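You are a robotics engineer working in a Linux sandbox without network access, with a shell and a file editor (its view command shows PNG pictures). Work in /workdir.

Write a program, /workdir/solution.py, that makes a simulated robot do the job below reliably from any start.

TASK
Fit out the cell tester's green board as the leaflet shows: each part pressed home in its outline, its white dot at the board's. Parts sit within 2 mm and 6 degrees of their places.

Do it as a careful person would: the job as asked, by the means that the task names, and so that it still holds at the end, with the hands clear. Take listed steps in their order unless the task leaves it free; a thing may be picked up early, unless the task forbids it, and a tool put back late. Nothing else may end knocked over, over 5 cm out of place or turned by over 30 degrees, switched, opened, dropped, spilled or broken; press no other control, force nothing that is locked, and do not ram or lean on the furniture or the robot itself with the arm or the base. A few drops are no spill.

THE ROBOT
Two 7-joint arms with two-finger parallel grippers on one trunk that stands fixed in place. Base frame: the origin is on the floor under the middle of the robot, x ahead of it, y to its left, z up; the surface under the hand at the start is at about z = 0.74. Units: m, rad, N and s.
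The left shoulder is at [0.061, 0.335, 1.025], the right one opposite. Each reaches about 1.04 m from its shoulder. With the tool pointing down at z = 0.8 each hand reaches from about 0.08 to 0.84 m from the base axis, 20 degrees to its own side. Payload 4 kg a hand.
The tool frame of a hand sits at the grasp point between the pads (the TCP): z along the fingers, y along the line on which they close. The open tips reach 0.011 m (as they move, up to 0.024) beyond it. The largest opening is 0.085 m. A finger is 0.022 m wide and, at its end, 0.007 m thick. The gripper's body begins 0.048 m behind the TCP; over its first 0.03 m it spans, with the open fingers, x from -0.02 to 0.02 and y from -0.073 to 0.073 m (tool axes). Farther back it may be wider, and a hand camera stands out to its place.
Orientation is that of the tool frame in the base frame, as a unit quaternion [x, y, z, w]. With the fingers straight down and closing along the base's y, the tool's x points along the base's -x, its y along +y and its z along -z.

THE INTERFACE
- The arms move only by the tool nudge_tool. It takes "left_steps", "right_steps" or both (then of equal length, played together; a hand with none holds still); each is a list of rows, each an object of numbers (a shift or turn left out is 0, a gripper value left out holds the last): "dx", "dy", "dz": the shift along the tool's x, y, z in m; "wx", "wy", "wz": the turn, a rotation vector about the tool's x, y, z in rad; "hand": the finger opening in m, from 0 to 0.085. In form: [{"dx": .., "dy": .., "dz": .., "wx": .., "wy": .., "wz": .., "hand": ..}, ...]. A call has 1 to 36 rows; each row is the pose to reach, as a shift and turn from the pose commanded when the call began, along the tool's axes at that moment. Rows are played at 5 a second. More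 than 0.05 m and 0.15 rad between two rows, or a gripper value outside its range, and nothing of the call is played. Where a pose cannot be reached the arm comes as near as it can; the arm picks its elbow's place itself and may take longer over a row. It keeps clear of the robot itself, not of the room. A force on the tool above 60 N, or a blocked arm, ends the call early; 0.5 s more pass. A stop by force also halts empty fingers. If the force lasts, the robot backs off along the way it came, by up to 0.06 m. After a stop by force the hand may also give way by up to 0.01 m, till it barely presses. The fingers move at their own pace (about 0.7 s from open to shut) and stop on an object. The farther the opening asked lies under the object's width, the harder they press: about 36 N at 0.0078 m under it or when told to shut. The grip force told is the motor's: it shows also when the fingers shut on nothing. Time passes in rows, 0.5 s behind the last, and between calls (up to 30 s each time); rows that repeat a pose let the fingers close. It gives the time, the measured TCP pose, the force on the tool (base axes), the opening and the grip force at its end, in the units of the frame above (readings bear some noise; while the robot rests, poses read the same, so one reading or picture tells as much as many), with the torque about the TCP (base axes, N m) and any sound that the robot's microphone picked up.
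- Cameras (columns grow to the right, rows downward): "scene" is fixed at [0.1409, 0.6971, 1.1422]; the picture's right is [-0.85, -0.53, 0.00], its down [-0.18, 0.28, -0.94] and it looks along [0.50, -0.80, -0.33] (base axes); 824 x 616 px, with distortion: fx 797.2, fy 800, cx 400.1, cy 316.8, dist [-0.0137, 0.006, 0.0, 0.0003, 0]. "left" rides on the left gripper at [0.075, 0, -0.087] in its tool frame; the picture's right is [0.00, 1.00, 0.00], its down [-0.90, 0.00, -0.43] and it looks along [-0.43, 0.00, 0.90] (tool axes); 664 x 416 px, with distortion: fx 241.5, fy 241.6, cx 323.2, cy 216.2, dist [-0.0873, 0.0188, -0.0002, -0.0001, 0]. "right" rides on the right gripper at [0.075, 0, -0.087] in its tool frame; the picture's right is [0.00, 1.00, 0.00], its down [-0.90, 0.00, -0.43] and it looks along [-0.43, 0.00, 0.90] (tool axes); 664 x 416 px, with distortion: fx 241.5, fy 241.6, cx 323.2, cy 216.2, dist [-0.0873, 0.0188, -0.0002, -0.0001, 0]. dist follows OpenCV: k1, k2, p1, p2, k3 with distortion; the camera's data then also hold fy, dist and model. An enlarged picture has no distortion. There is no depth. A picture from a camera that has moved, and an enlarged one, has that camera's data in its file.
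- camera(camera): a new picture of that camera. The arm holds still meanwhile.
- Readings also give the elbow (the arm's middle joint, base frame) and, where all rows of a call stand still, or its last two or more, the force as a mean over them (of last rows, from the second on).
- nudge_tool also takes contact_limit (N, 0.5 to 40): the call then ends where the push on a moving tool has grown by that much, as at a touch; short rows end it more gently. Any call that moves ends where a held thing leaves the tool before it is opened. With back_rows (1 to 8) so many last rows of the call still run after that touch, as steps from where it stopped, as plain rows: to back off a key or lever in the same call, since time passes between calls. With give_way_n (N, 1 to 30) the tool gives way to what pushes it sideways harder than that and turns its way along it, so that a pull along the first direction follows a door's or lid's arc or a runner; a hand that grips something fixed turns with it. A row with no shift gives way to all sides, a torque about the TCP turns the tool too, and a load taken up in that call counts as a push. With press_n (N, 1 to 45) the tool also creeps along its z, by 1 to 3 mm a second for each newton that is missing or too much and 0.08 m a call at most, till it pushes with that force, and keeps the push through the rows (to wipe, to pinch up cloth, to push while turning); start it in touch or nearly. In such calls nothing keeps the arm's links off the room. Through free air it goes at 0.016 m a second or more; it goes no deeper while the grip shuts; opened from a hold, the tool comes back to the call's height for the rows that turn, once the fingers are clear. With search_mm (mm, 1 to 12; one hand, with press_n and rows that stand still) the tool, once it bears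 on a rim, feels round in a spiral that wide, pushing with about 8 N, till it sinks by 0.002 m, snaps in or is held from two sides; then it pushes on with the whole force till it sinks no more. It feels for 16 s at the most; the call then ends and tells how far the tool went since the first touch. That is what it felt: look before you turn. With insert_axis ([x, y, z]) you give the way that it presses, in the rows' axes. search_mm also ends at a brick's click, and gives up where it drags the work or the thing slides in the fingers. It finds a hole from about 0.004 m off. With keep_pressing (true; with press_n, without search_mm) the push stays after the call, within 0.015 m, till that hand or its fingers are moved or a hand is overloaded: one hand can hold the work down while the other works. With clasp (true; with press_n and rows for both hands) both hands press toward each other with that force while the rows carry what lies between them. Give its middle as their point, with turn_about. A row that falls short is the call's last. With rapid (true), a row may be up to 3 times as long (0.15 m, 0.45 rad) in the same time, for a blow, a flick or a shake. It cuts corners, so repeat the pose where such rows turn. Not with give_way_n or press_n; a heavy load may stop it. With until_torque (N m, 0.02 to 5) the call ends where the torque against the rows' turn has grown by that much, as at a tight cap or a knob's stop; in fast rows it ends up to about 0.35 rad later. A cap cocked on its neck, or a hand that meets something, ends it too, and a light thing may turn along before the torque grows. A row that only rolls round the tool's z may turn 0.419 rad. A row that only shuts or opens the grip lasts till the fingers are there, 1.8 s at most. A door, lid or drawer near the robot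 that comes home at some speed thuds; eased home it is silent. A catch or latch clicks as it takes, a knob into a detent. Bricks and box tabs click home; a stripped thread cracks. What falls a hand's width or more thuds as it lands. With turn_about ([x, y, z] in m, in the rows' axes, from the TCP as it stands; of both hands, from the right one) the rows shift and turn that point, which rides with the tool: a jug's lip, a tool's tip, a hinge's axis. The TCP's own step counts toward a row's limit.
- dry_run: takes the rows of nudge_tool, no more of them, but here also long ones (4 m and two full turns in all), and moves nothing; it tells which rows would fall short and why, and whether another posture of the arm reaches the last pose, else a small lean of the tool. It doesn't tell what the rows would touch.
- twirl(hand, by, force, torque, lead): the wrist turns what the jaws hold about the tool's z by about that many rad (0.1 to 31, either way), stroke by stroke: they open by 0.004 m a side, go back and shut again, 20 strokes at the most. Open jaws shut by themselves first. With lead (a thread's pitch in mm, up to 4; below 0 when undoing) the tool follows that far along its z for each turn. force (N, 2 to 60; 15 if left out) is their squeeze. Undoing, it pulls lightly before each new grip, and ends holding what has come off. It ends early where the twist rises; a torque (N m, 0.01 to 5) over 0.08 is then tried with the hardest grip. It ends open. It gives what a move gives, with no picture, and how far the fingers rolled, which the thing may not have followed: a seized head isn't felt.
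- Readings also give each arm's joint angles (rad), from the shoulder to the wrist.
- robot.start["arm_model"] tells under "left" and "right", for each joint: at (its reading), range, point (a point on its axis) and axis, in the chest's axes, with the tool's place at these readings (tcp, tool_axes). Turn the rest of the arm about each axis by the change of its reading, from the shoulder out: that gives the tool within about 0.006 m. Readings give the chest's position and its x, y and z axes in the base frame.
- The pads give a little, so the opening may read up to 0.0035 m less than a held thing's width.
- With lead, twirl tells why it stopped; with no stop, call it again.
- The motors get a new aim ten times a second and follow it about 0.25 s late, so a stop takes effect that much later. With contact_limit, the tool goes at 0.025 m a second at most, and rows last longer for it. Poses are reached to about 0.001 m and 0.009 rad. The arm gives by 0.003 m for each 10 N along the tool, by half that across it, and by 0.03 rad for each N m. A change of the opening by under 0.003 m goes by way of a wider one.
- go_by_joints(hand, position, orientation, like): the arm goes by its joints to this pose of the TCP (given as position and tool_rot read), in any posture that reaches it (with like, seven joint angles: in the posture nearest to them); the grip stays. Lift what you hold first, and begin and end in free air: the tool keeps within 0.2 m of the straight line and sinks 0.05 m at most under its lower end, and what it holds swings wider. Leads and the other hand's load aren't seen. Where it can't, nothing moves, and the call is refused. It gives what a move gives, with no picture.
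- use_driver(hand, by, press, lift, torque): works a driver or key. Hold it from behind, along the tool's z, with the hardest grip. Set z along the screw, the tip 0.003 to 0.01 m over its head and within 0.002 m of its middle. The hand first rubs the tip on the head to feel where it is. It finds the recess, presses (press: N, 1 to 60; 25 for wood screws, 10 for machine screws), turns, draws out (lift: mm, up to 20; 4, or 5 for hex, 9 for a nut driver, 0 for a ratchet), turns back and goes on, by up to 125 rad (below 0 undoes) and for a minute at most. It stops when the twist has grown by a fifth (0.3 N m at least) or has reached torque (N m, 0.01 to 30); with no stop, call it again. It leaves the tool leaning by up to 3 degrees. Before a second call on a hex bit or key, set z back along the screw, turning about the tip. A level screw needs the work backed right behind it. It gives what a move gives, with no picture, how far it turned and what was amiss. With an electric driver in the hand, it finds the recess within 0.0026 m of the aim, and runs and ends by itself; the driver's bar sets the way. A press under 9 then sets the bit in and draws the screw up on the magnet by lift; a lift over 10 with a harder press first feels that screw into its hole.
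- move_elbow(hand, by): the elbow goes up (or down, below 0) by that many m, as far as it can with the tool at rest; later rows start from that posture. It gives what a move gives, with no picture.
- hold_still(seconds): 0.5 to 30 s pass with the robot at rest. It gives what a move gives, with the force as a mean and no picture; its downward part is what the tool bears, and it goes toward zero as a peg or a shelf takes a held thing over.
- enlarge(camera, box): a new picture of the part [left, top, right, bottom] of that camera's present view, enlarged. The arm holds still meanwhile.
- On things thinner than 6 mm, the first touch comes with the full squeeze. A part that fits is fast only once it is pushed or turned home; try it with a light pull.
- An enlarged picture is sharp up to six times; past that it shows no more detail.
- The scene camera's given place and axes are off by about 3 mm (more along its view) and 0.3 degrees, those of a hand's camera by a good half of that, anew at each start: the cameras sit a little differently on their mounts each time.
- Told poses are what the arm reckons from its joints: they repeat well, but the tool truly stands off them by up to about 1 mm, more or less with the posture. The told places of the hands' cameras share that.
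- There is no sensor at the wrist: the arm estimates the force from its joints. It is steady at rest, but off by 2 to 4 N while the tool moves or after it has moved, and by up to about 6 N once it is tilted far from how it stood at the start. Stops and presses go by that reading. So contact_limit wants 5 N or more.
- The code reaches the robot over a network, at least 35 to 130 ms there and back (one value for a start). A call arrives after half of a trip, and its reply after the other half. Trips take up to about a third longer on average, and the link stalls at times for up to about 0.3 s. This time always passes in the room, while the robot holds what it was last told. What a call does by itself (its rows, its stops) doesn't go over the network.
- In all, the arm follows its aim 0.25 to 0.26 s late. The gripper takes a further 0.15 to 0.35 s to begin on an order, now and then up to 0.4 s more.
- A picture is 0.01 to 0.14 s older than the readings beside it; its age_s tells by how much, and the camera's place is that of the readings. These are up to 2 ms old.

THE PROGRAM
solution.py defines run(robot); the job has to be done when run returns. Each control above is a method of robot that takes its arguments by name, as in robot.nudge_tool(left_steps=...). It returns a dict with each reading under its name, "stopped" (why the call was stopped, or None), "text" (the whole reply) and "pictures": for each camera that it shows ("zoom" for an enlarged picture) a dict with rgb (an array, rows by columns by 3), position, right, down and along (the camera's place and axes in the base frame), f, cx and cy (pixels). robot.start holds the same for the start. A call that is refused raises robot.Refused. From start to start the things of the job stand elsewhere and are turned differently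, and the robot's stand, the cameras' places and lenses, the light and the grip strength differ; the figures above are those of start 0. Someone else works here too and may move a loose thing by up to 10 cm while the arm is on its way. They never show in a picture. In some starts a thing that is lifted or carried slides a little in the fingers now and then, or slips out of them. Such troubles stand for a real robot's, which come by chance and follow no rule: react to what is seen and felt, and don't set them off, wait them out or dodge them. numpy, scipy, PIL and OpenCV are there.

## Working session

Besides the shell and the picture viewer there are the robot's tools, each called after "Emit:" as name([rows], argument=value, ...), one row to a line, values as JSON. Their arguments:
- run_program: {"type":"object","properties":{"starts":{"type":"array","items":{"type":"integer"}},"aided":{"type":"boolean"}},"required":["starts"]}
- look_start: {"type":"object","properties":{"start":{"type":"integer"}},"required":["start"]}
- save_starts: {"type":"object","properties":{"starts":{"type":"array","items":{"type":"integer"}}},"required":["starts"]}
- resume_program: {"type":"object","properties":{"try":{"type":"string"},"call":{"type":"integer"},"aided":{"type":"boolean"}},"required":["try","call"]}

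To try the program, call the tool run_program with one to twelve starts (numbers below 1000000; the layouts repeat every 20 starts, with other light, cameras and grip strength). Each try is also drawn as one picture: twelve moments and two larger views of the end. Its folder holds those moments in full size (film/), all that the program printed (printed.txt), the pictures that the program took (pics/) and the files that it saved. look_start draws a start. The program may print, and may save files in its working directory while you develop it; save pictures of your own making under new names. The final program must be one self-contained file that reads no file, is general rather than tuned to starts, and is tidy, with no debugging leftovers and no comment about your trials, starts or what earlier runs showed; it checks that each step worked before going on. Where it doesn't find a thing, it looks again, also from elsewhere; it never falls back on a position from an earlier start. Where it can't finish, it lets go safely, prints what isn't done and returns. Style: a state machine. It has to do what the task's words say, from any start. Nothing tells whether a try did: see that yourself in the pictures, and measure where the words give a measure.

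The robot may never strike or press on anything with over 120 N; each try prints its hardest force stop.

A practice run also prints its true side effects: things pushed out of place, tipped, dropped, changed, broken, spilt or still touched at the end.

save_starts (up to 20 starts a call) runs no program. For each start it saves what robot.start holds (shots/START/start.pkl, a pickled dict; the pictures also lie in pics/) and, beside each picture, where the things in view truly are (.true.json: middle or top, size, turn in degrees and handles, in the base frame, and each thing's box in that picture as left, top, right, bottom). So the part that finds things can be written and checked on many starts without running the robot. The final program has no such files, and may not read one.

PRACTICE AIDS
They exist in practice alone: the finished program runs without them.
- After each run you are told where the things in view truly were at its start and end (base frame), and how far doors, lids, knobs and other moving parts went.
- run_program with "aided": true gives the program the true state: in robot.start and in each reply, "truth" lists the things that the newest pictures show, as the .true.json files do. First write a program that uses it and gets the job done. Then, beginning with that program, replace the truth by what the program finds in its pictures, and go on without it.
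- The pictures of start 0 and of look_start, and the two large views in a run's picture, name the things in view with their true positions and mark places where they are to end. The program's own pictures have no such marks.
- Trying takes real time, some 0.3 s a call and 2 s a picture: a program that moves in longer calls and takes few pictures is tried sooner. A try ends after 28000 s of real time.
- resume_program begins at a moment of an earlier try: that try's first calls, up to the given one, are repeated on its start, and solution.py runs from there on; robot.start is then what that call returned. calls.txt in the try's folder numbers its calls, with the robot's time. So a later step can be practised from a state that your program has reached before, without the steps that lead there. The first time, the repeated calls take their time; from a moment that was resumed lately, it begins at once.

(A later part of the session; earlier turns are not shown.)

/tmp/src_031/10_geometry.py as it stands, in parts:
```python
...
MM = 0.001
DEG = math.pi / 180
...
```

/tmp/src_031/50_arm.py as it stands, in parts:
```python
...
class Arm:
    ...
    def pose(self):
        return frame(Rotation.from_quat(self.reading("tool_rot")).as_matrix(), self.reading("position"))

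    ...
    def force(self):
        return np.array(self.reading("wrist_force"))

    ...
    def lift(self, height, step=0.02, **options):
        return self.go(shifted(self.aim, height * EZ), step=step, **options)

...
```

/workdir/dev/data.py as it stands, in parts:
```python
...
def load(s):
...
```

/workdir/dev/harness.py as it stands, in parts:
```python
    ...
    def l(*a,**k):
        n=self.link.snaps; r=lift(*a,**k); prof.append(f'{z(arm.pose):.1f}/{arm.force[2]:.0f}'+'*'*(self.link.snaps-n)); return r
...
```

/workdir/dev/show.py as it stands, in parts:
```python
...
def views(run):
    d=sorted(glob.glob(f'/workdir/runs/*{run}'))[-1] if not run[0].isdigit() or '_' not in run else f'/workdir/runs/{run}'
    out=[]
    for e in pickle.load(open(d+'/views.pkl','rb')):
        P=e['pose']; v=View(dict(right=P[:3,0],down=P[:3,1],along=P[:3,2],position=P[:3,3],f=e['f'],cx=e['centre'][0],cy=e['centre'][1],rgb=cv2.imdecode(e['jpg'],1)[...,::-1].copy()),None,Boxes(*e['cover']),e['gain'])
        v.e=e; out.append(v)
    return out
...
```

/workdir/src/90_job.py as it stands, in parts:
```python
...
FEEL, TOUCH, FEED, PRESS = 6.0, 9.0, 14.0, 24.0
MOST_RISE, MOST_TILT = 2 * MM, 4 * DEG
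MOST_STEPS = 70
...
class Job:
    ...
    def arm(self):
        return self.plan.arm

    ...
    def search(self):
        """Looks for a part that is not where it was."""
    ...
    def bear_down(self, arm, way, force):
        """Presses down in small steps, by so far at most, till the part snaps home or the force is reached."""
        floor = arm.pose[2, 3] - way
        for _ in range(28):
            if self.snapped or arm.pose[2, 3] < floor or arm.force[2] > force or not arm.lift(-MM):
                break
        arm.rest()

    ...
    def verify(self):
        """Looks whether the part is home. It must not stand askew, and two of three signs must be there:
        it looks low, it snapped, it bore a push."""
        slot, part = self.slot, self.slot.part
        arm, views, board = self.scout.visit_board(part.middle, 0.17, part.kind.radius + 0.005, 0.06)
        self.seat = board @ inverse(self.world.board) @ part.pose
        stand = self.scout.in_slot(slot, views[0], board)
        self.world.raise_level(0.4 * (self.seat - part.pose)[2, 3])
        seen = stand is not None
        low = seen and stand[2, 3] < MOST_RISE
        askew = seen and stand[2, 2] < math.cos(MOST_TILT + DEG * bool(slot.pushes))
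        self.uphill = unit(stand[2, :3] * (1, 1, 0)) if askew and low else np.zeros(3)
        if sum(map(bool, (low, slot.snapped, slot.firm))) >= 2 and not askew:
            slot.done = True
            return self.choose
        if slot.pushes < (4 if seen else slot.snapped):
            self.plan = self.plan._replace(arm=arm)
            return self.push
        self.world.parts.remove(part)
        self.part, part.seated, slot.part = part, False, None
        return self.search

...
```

Emit:
run_program(starts=[317,318,304,306,310,311], aided=true)

```text
start 317: the program ran to its end; ended at 1791 s after 1480 calls; force stops 0; side effects: none; picture: runs/032_start317/film.png
truly, at the start (base frame, m): processor module middle [0.57, 0.302, 0.753], turned 101.0 degrees; relay middle [0.492, -0.131, 0.751], turned -167.0 degrees; charger card middle [0.668, 0.128, 0.763], turned -90.0 degrees; charger card middle [0.61, 0.266, 0.763], turned -90.0 degrees; terminal plug middle [0.585, 0.166, 0.752], turned -4.0 degrees; fuse middle [0.71, 0.099, 0.746], turned 177.0 degrees; buzzer middle [0.594, 0.357, 0.748], turned 134.0 degrees; display module middle [0.453, -0.237, 0.746], turned -135.0 degrees; radio module middle [0.755, -0.265, 0.746], turned -163.0 degrees; relay middle [0.814, -0.336, 0.751], turned 111.0 degrees; charger card middle [0.61, -0.274, 0.763], turned -90.0 degrees; charger card middle [0.61, -0.348, 0.763], turned -90.0 degrees; terminal plug middle [0.641, -0.456, 0.751], turned -118.0 degrees; knurled knob middle [0.716, -0.357, 0.751], turned 55.0 degrees; first module board middle [0.61, 0.2, 0.747], turned -90.0 degrees; green main board middle [0.65, -0.07, 0.759], turned -90.0 degrees
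truly, at the end (base frame, m): processor module middle [0.644, -0.008, 0.77], turned -90.0 degrees; relay middle [0.694, -0.129, 0.775], turned -90.0 degrees; charger card middle [0.696, -0.017, 0.778], turned -90.0 degrees; charger card middle [0.696, 0.02, 0.778], turned -90.0 degrees; terminal plug middle [0.596, 0.019, 0.774], turned -90.0 degrees; fuse middle [0.596, -0.066, 0.774], turned -90.0 degrees; buzzer middle [0.596, -0.11, 0.772], turned -91.0 degrees; display module middle [0.644, -0.136, 0.77], turned -90.0 degrees; radio module middle [0.644, -0.069, 0.77], turned -90.0 degrees; relay middle [0.694, -0.163, 0.775], turned -90.0 degrees; charger card middle [0.696, -0.055, 0.778], turned 90.0 degrees; charger card middle [0.696, -0.093, 0.779], turned -90.0 degrees; terminal plug middle [0.596, -0.022, 0.774], turned -90.0 degrees; knurled knob middle [0.596, -0.154, 0.778], turned 90.0 degrees; second module board middle [0.61, -0.34, 0.747], turned -90.0 degrees; yellow lead middle [0.727, -0.532, 0.742]
Trouble: the processor has slid off its socket
Trouble: the card has slid off its socket
Trouble: the card has slid off its socket
Trouble: the relay has slid off its socket
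Trouble: the plug has slid off its socket
Trouble: the plug does not enter its socket
Trouble: the fuse has slid off its socket
All parts are fitted.
done 14 t 1790.5

start 318: the program ran to its end; ended at 1778 s after 1425 calls; force stops 0; side effects: none; picture: runs/032_start318/film.png
truly, at the start (base frame, m): processor module middle [0.443, 0.208, 0.747], turned -17.0 degrees; relay middle [0.455, 0.416, 0.751], turned -74.0 degrees; charger card middle [0.624, 0.312, 0.763], turned -93.0 degrees; charger card middle [0.574, 0.453, 0.763], turned -93.0 degrees; terminal plug middle [0.68, 0.3, 0.746], turned -80.0 degrees; fuse middle [0.383, 0.017, 0.743], turned 121.0 degrees; buzzer middle [0.491, 0.381, 0.754], turned -76.0 degrees; display module middle [0.644, -0.076, 0.749], turned -26.0 degrees; radio module middle [0.465, 0.072, 0.746], turned 61.0 degrees; relay middle [0.68, -0.189, 0.749], turned 83.0 degrees; charger card middle [0.56, -0.124, 0.763], turned -90.0 degrees; charger card middle [0.56, -0.198, 0.763], turned -90.0 degrees; terminal plug middle [0.457, -0.3, 0.747], turned 103.0 degrees; knurled knob middle [0.532, -0.081, 0.754], turned -148.0 degrees; first module board middle [0.57, 0.387, 0.747], turned -93.0 degrees; second module board middle [0.56, -0.19, 0.747], turned -90.0 degrees
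truly, at the end (base frame, m): processor module middle [0.594, 0.143, 0.771], turned -90.0 degrees; relay middle [0.643, 0.02, 0.775], turned -90.0 degrees; charger card middle [0.646, 0.133, 0.778], turned -90.0 degrees; charger card middle [0.646, 0.171, 0.779], turned -90.0 degrees; terminal plug middle [0.546, 0.169, 0.774], turned -91.0 degrees; fuse middle [0.546, 0.085, 0.774], turned -89.0 degrees; buzzer middle [0.546, 0.041, 0.772], turned -90.0 degrees; display module middle [0.594, 0.015, 0.77], turned -90.0 degrees; radio module middle [0.594, 0.081, 0.77], turned -90.0 degrees; relay middle [0.643, -0.014, 0.775], turned -90.0 degrees; charger card middle [0.646, 0.095, 0.778], turned 90.0 degrees; charger card middle [0.646, 0.056, 0.778], turned -90.0 degrees; terminal plug middle [0.546, 0.129, 0.774], turned -90.0 degrees; knurled knob middle [0.546, -0.003, 0.778], turned 157.0 degrees; first module board middle [0.57, 0.387, 0.747], turned -93.0 degrees; yellow lead middle [0.677, -0.382, 0.742]
Trouble: the display has slid off its socket
Trouble: the card has slid off its socket
Trouble: the card has slid off its socket
Trouble: the plug does not enter its socket
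Trouble: the buzzer does not enter its socket
All parts are fitted.
done 14 t 1778.1

start 304: the program ran to its end; ended at 1648 s after 1417 calls; force stops 0; side effects: none; picture: runs/032_start304/film.png
truly, at the start (base frame, m): processor module middle [0.618, 0.427, 0.749], turned -42.0 degrees; relay middle [0.553, 0.299, 0.751], turned -74.0 degrees; charger card middle [0.718, 0.228, 0.763], turned -90.0 degrees; charger card middle [0.66, 0.366, 0.763], turned -90.0 degrees; terminal plug middle [0.697, 0.275, 0.752], turned 178.0 degrees; fuse middle [0.642, 0.204, 0.748], turned -134.0 degrees; buzzer middle [0.77, 0.443, 0.748], turned 121.0 degrees; display module middle [0.53, -0.28, 0.746], turned 81.0 degrees; radio module middle [0.648, -0.334, 0.752], turned 5.0 degrees; relay middle [0.641, -0.388, 0.751], turned -79.0 degrees; charger card middle [0.66, -0.174, 0.763], turned -90.0 degrees; charger card middle [0.66, -0.248, 0.763], turned -90.0 degrees; terminal plug middle [0.589, -0.245, 0.752], turned 70.0 degrees; knurled knob middle [0.502, -0.181, 0.748], turned 172.0 degrees; second module board middle [0.66, -0.24, 0.747], turned -90.0 degrees; first module board middle [0.66, 0.3, 0.747], turned -90.0 degrees
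truly, at the end (base frame, m): processor module middle [0.694, 0.092, 0.77], turned -90.0 degrees; relay middle [0.744, -0.029, 0.775], turned -90.0 degrees; charger card middle [0.746, 0.083, 0.778], turned -90.0 degrees; charger card middle [0.746, 0.121, 0.778], turned 90.0 degrees; terminal plug middle [0.646, 0.119, 0.775], turned -90.0 degrees; fuse middle [0.646, 0.035, 0.773], turned -90.0 degrees; buzzer middle [0.646, -0.009, 0.772], turned 90.0 degrees; display module middle [0.694, -0.036, 0.77], turned -90.0 degrees; radio module middle [0.694, 0.031, 0.77], turned -90.0 degrees; relay middle [0.744, -0.064, 0.775], turned -90.0 degrees; charger card middle [0.746, 0.045, 0.778], turned 90.0 degrees; charger card middle [0.746, 0.007, 0.778], turned 90.0 degrees; terminal plug middle [0.646, 0.079, 0.774], turned -90.0 degrees; knurled knob middle [0.646, -0.053, 0.778], turned -121.0 degrees; first module board middle [0.66, 0.3, 0.747], turned -90.0 degrees; black lead middle [0.777, -0.532, 0.742]
Trouble: the processor does not enter its socket
Trouble: the radio has slid off its socket
Trouble: the card has slid off its socket
Trouble: the card has slid off its socket
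Trouble: the relay has slid off its socket
Trouble: the fuse does not enter its socket
All parts are fitted.
done 14 t 1647.8

start 306: the program ran to its end; ended at 1825 s after 1469 calls; force stops 0; side effects: none; picture: runs/032_start306/film.png
truly, at the start (base frame, m): processor module middle [0.509, 0.036, 0.747], turned 17.0 degrees; relay middle [0.621, 0.334, 0.748], turned -39.0 degrees; charger card middle [0.668, 0.128, 0.763], turned -90.0 degrees; charger card middle [0.61, 0.266, 0.763], turned -90.0 degrees; terminal plug middle [0.731, 0.306, 0.746], turned 102.0 degrees; fuse middle [0.679, 0.231, 0.748], turned -13.0 degrees; buzzer middle [0.481, -0.102, 0.748], turned 100.0 degrees; display module middle [0.527, -0.284, 0.753], turned 33.0 degrees; radio module middle [0.509, -0.023, 0.746], turned -138.0 degrees; relay middle [0.735, -0.348, 0.751], turned -149.0 degrees; charger card middle [0.595, -0.269, 0.763], turned -87.0 degrees; charger card middle [0.599, -0.343, 0.763], turned -87.0 degrees; terminal plug middle [0.522, -0.075, 0.746], turned 80.0 degrees; knurled knob middle [0.454, -0.28, 0.748], turned 177.0 degrees; second module board middle [0.598, -0.335, 0.747], turned -87.0 degrees; first module board middle [0.61, 0.2, 0.747], turned -90.0 degrees
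truly, at the end (base frame, m): processor module middle [0.645, -0.008, 0.772], turned -90.0 degrees; relay middle [0.694, -0.13, 0.775], turned -91.0 degrees; charger card middle [0.697, -0.018, 0.778], turned -92.0 degrees; charger card middle [0.697, 0.02, 0.778], turned -90.0 degrees; terminal plug middle [0.597, 0.018, 0.774], turned -90.0 degrees; fuse middle [0.596, -0.066, 0.774], turned -90.0 degrees; buzzer middle [0.597, -0.11, 0.772], turned 88.0 degrees; display module middle [0.645, -0.136, 0.77], turned -91.0 degrees; radio module middle [0.645, -0.07, 0.771], turned -90.0 degrees; relay middle [0.694, -0.164, 0.775], turned -90.0 degrees; charger card middle [0.697, -0.056, 0.778], turned 90.0 degrees; charger card middle [0.697, -0.094, 0.778], turned -90.0 degrees; terminal plug middle [0.597, -0.022, 0.774], turned -90.0 degrees; knurled knob middle [0.596, -0.154, 0.778], turned 8.0 degrees; second module board middle [0.598, -0.335, 0.747], turned -87.0 degrees; yellow lead middle [0.727, -0.532, 0.742]
Trouble: the radio has slid off its socket
Trouble: the display has slid off its socket
Trouble: the relay has slid off its socket
Trouble: the plug has slid off its socket
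Trouble: the plug has slid off its socket
Trouble: the buzzer has slid off its socket
All parts are fitted.
done 14 t 1825.2

start 310: the program ran to its end; ended at 1510 s after 1286 calls; force stops 0; side effects: none; picture: runs/032_start310/film.png
truly, at the start (base frame, m): processor module middle [0.702, 0.147, 0.747], turned 54.0 degrees; relay middle [0.647, 0.223, 0.757], turned 125.0 degrees; charger card middle [0.614, 0.206, 0.763], turned -90.0 degrees; charger card middle [0.556, 0.344, 0.763], turned -90.0 degrees; terminal plug middle [0.555, 0.158, 0.75], turned -117.0 degrees; fuse middle [0.388, 0.3, 0.743], turned 116.0 degrees; buzzer middle [0.689, 0.29, 0.748], turned -34.0 degrees; display module middle [0.435, -0.107, 0.746], turned 38.0 degrees; radio module middle [0.491, -0.443, 0.746], turned 82.0 degrees; relay middle [0.442, -0.426, 0.751], turned 84.0 degrees; charger card middle [0.567, -0.209, 0.763], turned -94.0 degrees; charger card middle [0.562, -0.283, 0.763], turned -94.0 degrees; terminal plug middle [0.7, -0.325, 0.746], turned -4.0 degrees; knurled knob middle [0.593, -0.295, 0.754], turned -85.0 degrees; first module board middle [0.556, 0.278, 0.747], turned -90.0 degrees; second module board middle [0.562, -0.275, 0.747], turned -94.0 degrees
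truly, at the end (base frame, m): processor module middle [0.595, 0.042, 0.771], turned -90.0 degrees; relay middle [0.645, -0.08, 0.775], turned -90.0 degrees; charger card middle [0.647, 0.032, 0.778], turned 90.0 degrees; charger card middle [0.647, 0.07, 0.778], turned -90.0 degrees; terminal plug middle [0.547, 0.068, 0.775], turned -90.0 degrees; fuse middle [0.547, -0.016, 0.774], turned 90.0 degrees; buzzer middle [0.547, -0.06, 0.772], turned -90.0 degrees; display module middle [0.595, -0.086, 0.77], turned -90.0 degrees; radio module middle [0.595, -0.02, 0.771], turned -90.0 degrees; relay middle [0.645, -0.114, 0.775], turned -90.0 degrees; charger card middle [0.647, -0.006, 0.778], turned -90.0 degrees; charger card middle [0.647, -0.044, 0.778], turned -90.0 degrees; terminal plug middle [0.547, 0.027, 0.774], turned -90.0 degrees; knurled knob middle [0.547, -0.104, 0.778], turned -124.0 degrees; black lead middle [0.677, -0.582, 0.742]; yellow lead middle [0.677, -0.482, 0.742]
Trouble: the processor has slid off its socket
Trouble: the radio has slid off its socket
Trouble: the display has slid off its socket
Trouble: the card has slid off its socket
Trouble: the card has slid off its socket
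Trouble: the card has left the hand
Trouble: the relay does not enter its socket
All parts are fitted.
done 14 t 1510.2

start 311: the program ran to its end; ended at 1640 s after 1377 calls; force stops 0; side effects: none; picture: runs/032_start311/film.png
truly, at the start (base frame, m): processor module middle [0.46, 0.22, 0.752], turned -156.0 degrees; relay middle [0.439, 0.322, 0.751], turned 112.0 degrees; charger card middle [0.618, 0.128, 0.763], turned -90.0 degrees; charger card middle [0.56, 0.266, 0.763], turned -90.0 degrees; terminal plug middle [0.445, -0.075, 0.746], turned -24.0 degrees; fuse middle [0.633, 0.089, 0.748], turned -55.0 degrees; buzzer middle [0.652, 0.316, 0.748], turned 115.0 degrees; display module middle [0.513, -0.423, 0.752], turned 48.0 degrees; radio module middle [0.407, -0.212, 0.746], turned 57.0 degrees; relay middle [0.736, -0.277, 0.751], turned 172.0 degrees; charger card middle [0.576, -0.264, 0.763], turned -89.0 degrees; charger card middle [0.577, -0.338, 0.763], turned -89.0 degrees; terminal plug middle [0.543, -0.211, 0.747], turned -164.0 degrees; knurled knob middle [0.459, -0.121, 0.748], turned -175.0 degrees; first module board middle [0.56, 0.2, 0.747], turned -90.0 degrees; green main board middle [0.6, -0.07, 0.759], turned -90.0 degrees
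truly, at the end (base frame, m): processor module middle [0.594, -0.008, 0.77], turned -90.0 degrees; relay middle [0.644, -0.13, 0.775], turned -89.0 degrees; charger card middle [0.646, -0.017, 0.778], turned 91.0 degrees; charger card middle [0.646, 0.021, 0.778], turned -89.0 degrees; terminal plug middle [0.546, 0.018, 0.774], turned -91.0 degrees; fuse middle [0.546, -0.066, 0.774], turned 90.0 degrees; buzzer middle [0.546, -0.11, 0.772], turned 90.0 degrees; display module middle [0.594, -0.136, 0.77], turned -90.0 degrees; radio module middle [0.594, -0.07, 0.77], turned -90.0 degrees; relay middle [0.644, -0.163, 0.775], turned -90.0 degrees; charger card middle [0.646, -0.055, 0.778], turned 90.0 degrees; charger card middle [0.646, -0.093, 0.778], turned -90.0 degrees; terminal plug middle [0.546, -0.022, 0.774], turned -91.0 degrees; knurled knob middle [0.546, -0.154, 0.778], turned 50.0 degrees; yellow lead middle [0.677, -0.532, 0.742]; black lead middle [0.677, -0.632, 0.742]
Trouble: the card has slid off its socket
Trouble: the card does not enter its socket
Trouble: the relay has slid off its socket
Trouble: the relay has slid off its socket
Trouble: the plug has slid off its socket
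Trouble: the fuse has slid off its socket
All parts are fitted.
done 14 t 1639.5
```

```bash
cd /workdir && timeout 100 python3 dev/end.py 032 | cut -c1-200; cat dev/end.py; grep -n "seen " runs/032_start306/log.txt | grep -i proc; sed -n '/ALIGN processor0/,/APPROACH radio1/p' runs/032_start306/log.txt | grep -v "nudge . {} pos.*w [0-9.]*  $" | cut -c1-260
```

```text
032_start304 14 tilts [(0, 'term'), (1, 'rela'), (1, 'term')]
032_start306 14 tilts [(1, 'rela'), (2, 'fuse'), (3, 'char')]
032_start310 14 tilts [(1, 'radi'), (1, 'rela'), (2, 'rela')]
032_start311 14 tilts [(1, 'proc'), (1, 'radi'), (1, 'rela')]
032_start317 14 tilts [(1, 'fuse'), (1, 'radi'), (2, 'rela')]
032_start318 14 tilts [(1, 'rela'), (2, 'fuse'), (2, 'rela')]
"""end.py RUNPREFIX: true end state, from the last truth seen of each part"""
import sys,pickle,glob,os,numpy as np
for d in sorted(glob.glob(f'/workdir/runs/{sys.argv[1]}*')):
    V=pickle.load(open(d+'/views.pkl','rb')); T=[v['truth'] for v in V if v['truth']][-1]
    ps=[t for t in T if not any(k in t['name'] for k in('board','lead','leaflet'))]
    print(os.path.basename(d),len(ps),'tilts',sorted([(t['tilt'],t['name'].split()[0][:4]) for t in ps])[-3:])
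61: 305.9 #195     v37 seen processor 0.8 tilt 1
710:1804.9 #1449     v179 seen processor 1.1 tilt 1
 253.7 #156 ALIGN processor0
 261.4 #161     v35 hold d [-0.0 0.0 0.0] [0.1 -0.1 0.0] e 0.80 c 0.87  
 261.4 #162     v36 board [-0.1 -0.1 0.1][0.1 -0.1 0.1] 0.79
 266.2 #165     settle [0.7 1.2 2.8] -> [-0.1 0.2 -0.4] 0.4deg 3 calls
 266.2 #165 !!! SKEW [-0.3 2.2 0.0]
 276.3 #175     settle [0.3 -2.2 0.0] -> [-0.1 0.1 0.1] 0.1deg 10 calls
 276.3 #175 ENTER processor0
 277.8 #176     nudge r {'contact_limit': 6.0} pos [646.2 -5.1 797.0] F [-0.7 -1.5 5.8] w 52.1  
 285.6 #185     profile 6.0/6 5.8/6 5.8/8 5.7/9 5.7/11 5.7/11 5.7/12 5.7/13 5.6/14 xy [0.6 0.4] F [-2 -2 14]
 298.9 #187     nudge r {'press_n': 10.0, 'search_mm': 3.0} pos [645.8 -8.4 792.1] F [0.5 -0.3 1.0] w 52.1 stopped in row 3 (right hand): it sank and bears again, or is held from two sides; the commanded pose is now the measured one the right tool went since t
 300.1 #188 PRESS processor0
 300.9 #189     release at [-0.3 0.8 1.2][1.9 0.6 -0.1] F [0.7 -0.1 0.0]
 303.8 #191 VERIFY processor0
 305.9 #195     v38 board [-0.1 0.3 0.0][-0.0 0.1 -0.1] 0.86
 305.9 #195     v37 seen processor 0.8 tilt 1
 305.9 #195 APPROACH radio1
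```

```bash
cd /workdir && cat > dev/heights.py <<'E'
import sys,pickle,glob,os,numpy as np,collections
H=collections.defaultdict(list)
for pre in sys.argv[1:]:
  for d in sorted(glob.glob(f'/workdir/runs/{pre}*')):
    V=pickle.load(open(d+'/views.pkl','rb')); T=[v['truth'] for v in V if v['truth']][-1]
    for t in T:
        if not any(k in t['name'] for k in('board','lead','leaflet')): H[t['name']].append((t['middle'][2],os.path.basename(d)))
print(T[0])
for k,v in H.items():
    z=np.array([a for a,_ in v])*1e3; print(k,len(z),np.percentile(z,[0,10,50,90,100]).round(1),max(v)[1])
E
timeout 200 python3 dev/heights.py 027 031 032
```

```text
Traceback (most recent call last):
  File "/workdir/dev/heights.py", line 7, in <module>
    if not any(k in t['name'] for k in('board','lead','leaflet')): H[t['name']].append((t['middle'][2],os.path.basename(d)))
                                                                                        ~^^^^^^^^^^
KeyError: 'middle'
```

```bash
cd /workdir && python3 - <<'E'
import pickle
V=pickle.load(open('runs/032_start306/views.pkl','rb')); T=[v['truth'] for v in V if v['truth']][-1]
for t in T[:3]: print(t)
E
```

```text
{'name': 'processor module', 'centre': [0.645, -0.008, 0.772], 'size': [0.052, 0.027, 0.013], 'yaw': -90.0, 'tilt': 0, 'foot_top_z': [0.765, 0.778]}
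{'name': 'relay', 'centre': [0.694, -0.13, 0.775], 'size': [0.019, 0.016, 0.022], 'yaw': -91.0, 'tilt': 1, 'foot_top_z': [0.764, 0.786]}
{'name': 'charger card', 'centre': [0.697, -0.018, 0.778], 'size': [0.026, 0.004, 0.028], 'yaw': -92.0, 'tilt': 3, 'foot_top_z': [0.764, 0.793]}
```

```bash
cd /workdir && cat > dev/heights.py <<'E'
import sys,pickle,glob,os,numpy as np,collections
H=collections.defaultdict(list)
for pre in sys.argv[1:]:
  for d in sorted(glob.glob(f'/workdir/runs/{pre}*')):
    V=pickle.load(open(d+'/views.pkl','rb')); T=[v['truth'] for v in V if v['truth']][-1]
    for t in T:
        if not any(k in t['name'] for k in('board','lead','leaflet')): H[t['name']].append((t['centre'][2],*t['foot_top_z']))
for k,v in H.items():
    print(k,len(v),sorted(collections.Counter(tuple(int(round(x*1e3))-700 for x in a) for a in v).items()))
E
timeout 200 python3 dev/heights.py 027 031 032; grep -n "def _\?seats" -A18 src/60_world.py | head -60; grep -n "Slot(" src/*.py | head; sed -n 1,160p src/30_kit.py | grep -n -i "seat\|height\|lead" | head -30
```

```text
processor module 18 [((70, 63, 77), 9), ((70, 64, 77), 5), ((71, 64, 78), 3), ((72, 65, 78), 1)]
relay 36 [((75, 64, 86), 34), ((76, 65, 86), 2)]
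charger card 72 [((78, 64, 92), 53), ((78, 64, 93), 8), ((79, 64, 93), 4), ((79, 65, 93), 7)]
terminal plug 36 [((74, 64, 84), 33), ((74, 64, 85), 1), ((75, 65, 85), 2)]
fuse 18 [((73, 64, 83), 7), ((74, 64, 83), 9), ((74, 64, 84), 1), ((74, 65, 84), 1)]
buzzer 18 [((72, 64, 80), 18)]
display module 18 [((70, 63, 76), 2), ((70, 64, 76), 9), ((70, 64, 77), 4), ((71, 64, 77), 2), ((71, 65, 77), 1)]
radio module 18 [((70, 63, 76), 2), ((70, 63, 77), 2), ((70, 64, 76), 4), ((70, 64, 77), 6), ((71, 64, 77), 2), ((71, 64, 78), 1), ((71, 65, 77), 1)]
knurled knob 18 [((78, 70, 86), 18)]
97:    def seats(self, slot):
98-        """The poses in which a part sits right in a slot."""
99-        count = slot.kind.symmetry or 12
100-        return [self.board @ slot.local @ frame(turn(EZ * 2 * math.pi * k / count)) for k in range(count)]
101-
102-    def holders(self, kind):
103-        """The poses of a part that stands in one of the trays' holders for its kind."""
104-        return [pose @ frame(None, np.array([x, y, SOCKET_HEIGHT + 1]) * MM) for tray, pose in self.trays
105-                for name, (x, y) in zip(TRAY_KINDS[TRAYS.index(tray)], TRAY_SPOTS) if name == kind.name]
106-
107-    def on_bench(self, points):
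108-        """Tells which points lie on the part of the table that the hands work on."""
109-        x, y = np.moveaxis(points - self.board[:3, 3], -1, 0)[:2]
110-        return (x > -0.21) & (x < 0.2) & (abs(y) < 0.48)
111-
112-    def over_board(self, points, margin=0.0):
113-        return (abs(apply(inverse(self.board), points)[..., :2]) < np.array([110, 75]) * MM - margin).all(-1)
114-
115-    def floor(self, points, margin=0.0):
src/60_world.py:41:        self.slots = [Slot(*entry) for entry in LEAFLET]
2:    """A kind of part. Its origin is the middle of the face that seats, its pins point along -z.
110:SOCKET_HEIGHT = 8.0
112:BOARD_HEIGHT = 21.6 * MM
113:TRAY_HEIGHT = 6 * MM
121:        shape.box((x, y + offset, 0), (count * 2.54 + 3, 5.3, SOCKET_HEIGHT), colour)
122:        shape.panel((x, y + offset, SOCKET_HEIGHT), (count * 1.27 + 0.5) * EX, 1.7 * EY, 0)
```

```bash
cd /workdir && cat > dev/rise.py <<'E'
import sys,pickle,glob,os,re,numpy as np
N={'processor':'processor module','radio':'radio module','display':'display module'}
out=[]
for pre in sys.argv[1:]:
  for d in sorted(glob.glob(f'/workdir/runs/{pre}*')):
    V=pickle.load(open(d+'/views.pkl','rb')); TS=[v['truth'] for v in V if v['truth']]; T=TS[-1]
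    L=open(d+'/log.txt').read().split('\n')
    for k,n in N.items():
        t=[t for t in T if t['name']==n][0]; z=(t['centre'][2]+sum(t['foot_top_z']))/3*1e3-770
        i=max(i for i,l in enumerate(L) if re.search(r'PRESS '+k,l))
        j=max(j for j in range(i) if 'ENTER' in L[j])
        rel=next(l for l in L[i:] if 'release' in l).split('release at')[1]
        snap=[l for l in L[j:i+30] if 'profile' in l and '*' in l]
        seen=[l.split('seen '+k)[1].split('tilt')[0].strip() for l in L[i:] if 'seen '+k in l]
        out.append((round(z,1),d[-12:],k[:4],rel.strip(),' '.join(snap[0].split(' xy')[0].split()[-2:]) if snap else 'search' if any('search_mm' in l for l in L[j:i]) else '-',seen,'PUSH' if any('PUSH '+k in l for l in L) else ''))
for o in sorted(out): print(*o)
E
timeout 200 python3 dev/rise.py 031 032 | cut -c1-170
```

```text
-0.3 032_start311 disp [0.5 0.6 0.1][0.1 0.6 0.0] F [2.6 1.9 3.9] 2.7/11 0.1/11* ['-0.1', '-0.0'] 
-0.3 032_start317 disp [0.3 0.7 0.3][-0.2 0.3 0.0] F [-0.7 0.4 4.3] 2.5/8 0.7/8* ['-0.3', '0.2'] 
-0.3 032_start317 radi [-0.3 0.6 -0.3][0.1 0.3 0.2] F [-4.2 0.0 1.7] 3.2/11 0.1/9* ['-0.6', '-0.5'] 
0.0 031_start308 proc [0.5 0.1 -1.1][-0.0 -0.2 0.1] F [-2.8 -0.9 2.3] 2.3/12 -0.8/10* ['-0.6', '-0.7'] 
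0.0 031_start308 radi [-0.5 -0.5 -0.7][-0.3 -0.0 -0.3] F [-1.1 0.2 2.2] 3.0/10 0.5/8* ['-0.2', '0.1'] 
0.0 031_start312 proc [0.3 -0.1 -0.3][-0.1 -0.1 0.1] F [-1.3 0.3 5.0] 2.6/13 -0.4/12* ['-0.6', '-0.6'] 
0.0 031_start313 proc [-0.0 -0.1 -0.2][0.2 0.1 0.3] F [1.5 -0.5 1.3] 2.6/13 -0.3/11* ['-0.6', '-0.5'] 
0.0 031_start313 radi [-0.3 0.0 0.3][-0.0 -0.1 0.2] F [-0.7 -0.5 2.1] 2.9/10 0.5/7* ['-0.1', '-0.0'] 
0.0 031_start315 proc [-0.1 0.1 -0.0][-0.3 0.0 -0.2] F [-0.4 0.9 2.1] 2.7/12 -0.0/9* ['-0.6', '-0.4'] 
0.0 031_start315 radi [-0.5 0.0 0.2][0.1 0.0 -0.1] F [-1.3 1.8 0.7] 2.8/10 0.5/8* ['-0.3', '-0.2'] 
0.0 031_start316 disp [-0.3 -0.2 0.7][0.3 -0.3 -0.2] F [-0.4 1.1 4.1] 2.7/10 0.4/9* ['-0.1', '-0.2'] 
0.0 031_start316 proc [-0.1 0.2 -0.2][-0.3 0.0 -0.1] F [-0.4 -0.8 3.9] 2.7/14 -0.5/12* ['-0.6', '-0.8'] 
0.0 032_start304 disp [0.1 0.2 0.6][-0.0 -0.3 0.2] F [-0.3 1.0 1.6] 3.3/9 1.0/7* ['0.1', '0.5'] 
0.0 032_start304 proc [0.4 -0.0 -0.3][-0.2 -0.3 -0.1] F [-1.3 0.5 5.7] 1.9/13 -0.5/14* ['-0.6', '-0.6'] 
0.0 032_start304 radi [-0.4 0.5 -0.1][-0.2 0.5 -0.2] F [1.8 1.4 2.9] 2.5/11 0.1/8* ['0.1', '-0.1'] 
0.0 032_start306 disp [-0.2 0.3 0.3][0.2 0.1 -0.2] F [0.5 -1.1 3.1] 3.4/10 1.2/8* ['-0.1', '-0.0'] 
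0.0 032_start310 disp [0.0 0.0 0.4][0.4 -0.4 0.1] F [-0.1 2.1 -0.1] 2.3/8 0.5/6* ['0.1', '0.6'] 
0.0 032_start318 disp [-0.4 -0.1 -0.8][0.1 0.1 -0.1] F [-0.2 0.1 -0.4] 1.9/8 -0.5/6* ['-0.2', '-0.2'] 
0.3 031_start308 disp [-0.1 0.9 0.3][0.1 0.0 -0.0] F [-1.5 1.4 3.1] 3.6/10 1.7/8* ['0.3', '0.3'] 
0.3 031_start309 proc [0.3 0.3 -0.2][-0.1 -0.3 -0.0] F [-1.6 3.0 1.1] 3.0/11 0.4/9* ['-0.4', '-0.5'] 
0.3 031_start312 disp [-0.1 0.1 -1.5][0.4 0.2 -0.0] F [-2.8 -1.8 1.6] 0.7/9 -1.2/8* ['0.4', '0.3'] 
0.3 031_start312 radi [0.2 0.6 1.1][-0.2 -0.5 -0.5] F [-2.2 -2.6 1.6] 3.6/8 1.5/6* ['0.4', '0.4'] 
0.3 031_start315 disp [0.0 0.2 1.0][0.1 0.1 0.2] F [0.2 0.7 0.1] 3.6/8 1.3/6* ['0.4', '0.3'] 
0.3 031_start316 radi [-0.3 -0.0 0.8][-0.3 0.2 0.0] F [0.9 0.4 2.6] 2.4/10 0.1/9* ['0.1', '0.3'] 
0.3 032_start311 proc [-0.5 0.1 0.1][0.2 -0.0 -0.2] F [1.9 -0.3 5.2] 2.5/14 -0.0/11* ['-0.3', '0.1'] 
0.3 032_start311 radi [0.2 -0.7 0.4][0.2 -0.6 -0.2] F [-0.2 0.7 1.7] 3.0/9 0.6/8* ['-0.1', '0.2'] 
0.3 032_start317 proc [0.8 0.1 -0.2][0.1 0.0 0.2] F [-1.0 -0.1 -1.5] 2.5/10 0.2/7* ['-0.3', '-0.3'] 
0.3 032_start318 radi [0.0 -0.3 0.4][0.3 0.1 0.2] F [1.4 -1.0 1.4] 3.1/8 0.8/7* ['0.3', '0.5'] 
0.7 031_start309 disp [-0.1 0.3 1.2][-0.2 0.3 -0.2] F [1.0 -0.3 2.7] 1.8/7 -0.4/6* ['0.7', '0.6'] 
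0.7 031_start309 radi [-0.3 0.4 0.8][0.1 0.3 -0.2] F [4.1 1.2 2.6] 3.1/9 1.0/8* ['0.5', '0.8'] 
0.7 032_start310 radi [-0.1 -0.0 0.2][-0.3 -0.2 -0.3] F [-1.8 0.2 -0.5] 3.0/8 1.1/6* ['0.6', '0.4'] 
1.0 031_start313 disp [-0.1 -0.0 0.7][0.0 0.1 -0.1] F [-0.3 0.4 3.3] 1.0/8 -0.7/7* ['0.5', '0.7'] 
1.0 032_start306 radi [-0.4 -0.3 1.2][0.1 0.2 -0.1] F [1.9 -0.2 0.4] - ['0.6', '0.9'] 
1.0 032_start310 proc [-0.0 -0.2 0.2][0.2 0.1 -0.2] F [1.1 1.2 0.8] - ['0.2', '0.1'] 
1.0 032_start318 proc [-0.2 -0.0 0.4][0.1 -0.1 0.2] F [0.5 1.0 -0.6] search ['0.0', '0.3'] 
1.7 032_start306 proc [-0.3 0.8 1.2][1.9 0.6 -0.1] F [0.7 -0.1 0.0] search ['0.8', '1.1'] 
```

```bash
cd /workdir && cat runs/03[12]_*/log.txt runs/027_*/log.txt | grep " seen " | python3 -c "
import sys,collections,numpy as np,re
H=collections.defaultdict(list)
for l in sys.stdin:
    m=re.search(r'seen (\w+) (-?[\d.]+) tilt (\d+)',l)
    if m: H[m[1]].append((float(m[2]),int(m[3])))
    elif 'NONE' in l: print(l.strip())
for k,v in H.items():
    v=np.array(v); print(k,len(v),np.percentile(v[:,0],[0,5,50,90,97,100]).round(1),np.percentile(v[:,1],[50,90,100]))
"; grep -c PUSH runs/03[12]_*/log.txt; grep -n "def in_slot" -A22 src/80_scout.py
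```

```text
1440.8 #1115     v183 seen buzzer NONE
1627.9 #1406     v169 seen plug NONE
1804.9 #1461     v191 seen buzzer NONE
1486.1 #1272     v162 seen buzzer NONE
1770.4 #1470     v167 seen plug NONE
1759.3 #1414     v183 seen plug NONE
1690.8 #1276     v176 seen buzzer NONE
1367.6 #1113     v164 seen buzzer NONE
1918.7 #1432     v255 seen relay NONE
1355.1 #1049     v163 seen buzzer NONE
processor 36 [-0.8 -0.7 -0.4  0.4  0.8  1.1] [0. 1. 1.]
radio 36 [-0.6 -0.4  0.1  0.6  0.8  0.9] [0. 1. 2.]
display 36 [-0.4 -0.3  0.2  0.6  0.7  0.7] [0. 1. 1.]
card 144 [-1.3 -0.9  0.   0.5  1.1  1.7] [1. 1. 2.]
relay 72 [-0.3 -0.2  0.2  0.9  1.1  1.5] [0.5 1.  3. ]
plug 75 [-1.4 -0.5  0.   0.4  1.1  1.4] [ 1.  1. 10.]
knob 36 [-0.1 -0.   0.3  0.5  0.6  0.6] [0. 0. 0.]
buzzer 36 [-1.3  0.1  0.2  0.4  0.5  0.5] [0. 0. 0.]
fuse 37 [-0.4 -0.1  0.1  0.6  0.9  1.7] [1. 2. 5.]
runs/031_start308/log.txt:0
runs/031_start309/log.txt:0
runs/031_start312/log.txt:0
runs/031_start313/log.txt:0
runs/031_start315/log.txt:0
runs/031_start316/log.txt:0
runs/032_start304/log.txt:0
runs/032_start306/log.txt:0
runs/032_start310/log.txt:0
runs/032_start311/log.txt:0
runs/032_start317/log.txt:0
runs/032_start318/log.txt:0
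283:    def in_slot(self, slot, view, board):
284-        """How a slot's part stands in a picture: its pose in the frame of its seat, or None if it is not seen there."""
285-        kind, others = slot.kind, self.world.part_boxes(slot.part)
286-        seat = board @ inverse(self.world.board) @ slot.part.pose
287-        sockets = BOARD.solid[:-2].at(board).near(seat[:3, 3], 0.03)
288-
289-        def tried(play, heights, tilts):
290-            hold = stiffness((0.1 * MM, 0.1 * MM, 0.003), (play, play, 0.01))
291-            starts = [seat @ frame(turn(tilt), height * MM * EZ) for height in heights for tilt in tilts]
292-            fits = [fit(kind.shape, start, [view], (1.4, 1, 0.6, 0.4), hold, others=others) for start in starts]
293-            return likeliest(kind, fits, view, others + sockets)
294-
295-        best, askew = tried(0.01, (-1, 1, 3, 5, 7), [np.zeros(3)]), tried(0.05, (1, 3), leans(10)[::2])
296-        if askew.edges > best.edges + 0.05 and askew.evidence > best.evidence:
297-            best = askew
298-        stand = inverse(seat) @ best.pose
299-        there = credible(best) and math.hypot(*stand[:2, 3]) < 0.003 and kind.angle(best.pose, seat) < 0.35
300-        return stand if there else None
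301-
302-
```

```bash
cd /workdir && python3 - <<'E'
p='src/90_job.py'
s=open(p).read()
def sub(a,b):
    global s
    assert s.count(a)==1,a
    s=s.replace(a,b)
sub('''        """Presses down in small steps, by so far at most, till the part snaps home or the force is reached."""
        floor = arm.pose[2, 3] - way
        for _ in range(28):
            if self.snapped or arm.pose[2, 3] < floor or arm.force[2] > force or not arm.lift(-MM):
                break
''','''        """Presses down in small steps, by so far at most, up to a force; a lighter one will do after the snap."""
        floor = arm.pose[2, 3] - way
        for _ in range(28):
            if arm.force[2] > (TOUCH if self.snapped else force) or arm.pose[2, 3] < floor or not arm.lift(-MM):
                break
''')
sub("MOST_RISE, MOST_TILT = 2 * MM, 4 * DEG","MOST_RISE, MOST_TILT = 1.3 * MM, 4 * DEG")
sub('''        seen = stand is not None
        low = seen and stand[2, 3] < MOST_RISE
        askew = seen and stand[2, 2] < math.cos(MOST_TILT + DEG * bool(slot.pushes))
''','''        seen, pushed = stand is not None, slot.pushes > 0
        low = seen and stand[2, 3] < MOST_RISE + 0.7 * MM * pushed
        askew = seen and stand[2, 2] < math.cos(MOST_TILT + DEG * pushed)
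''')
open(p,'w').write(s)
E
dev/build.sh "_LIMIT=3300; _skew(1.2)"
```

```text
3017 solution.py
```

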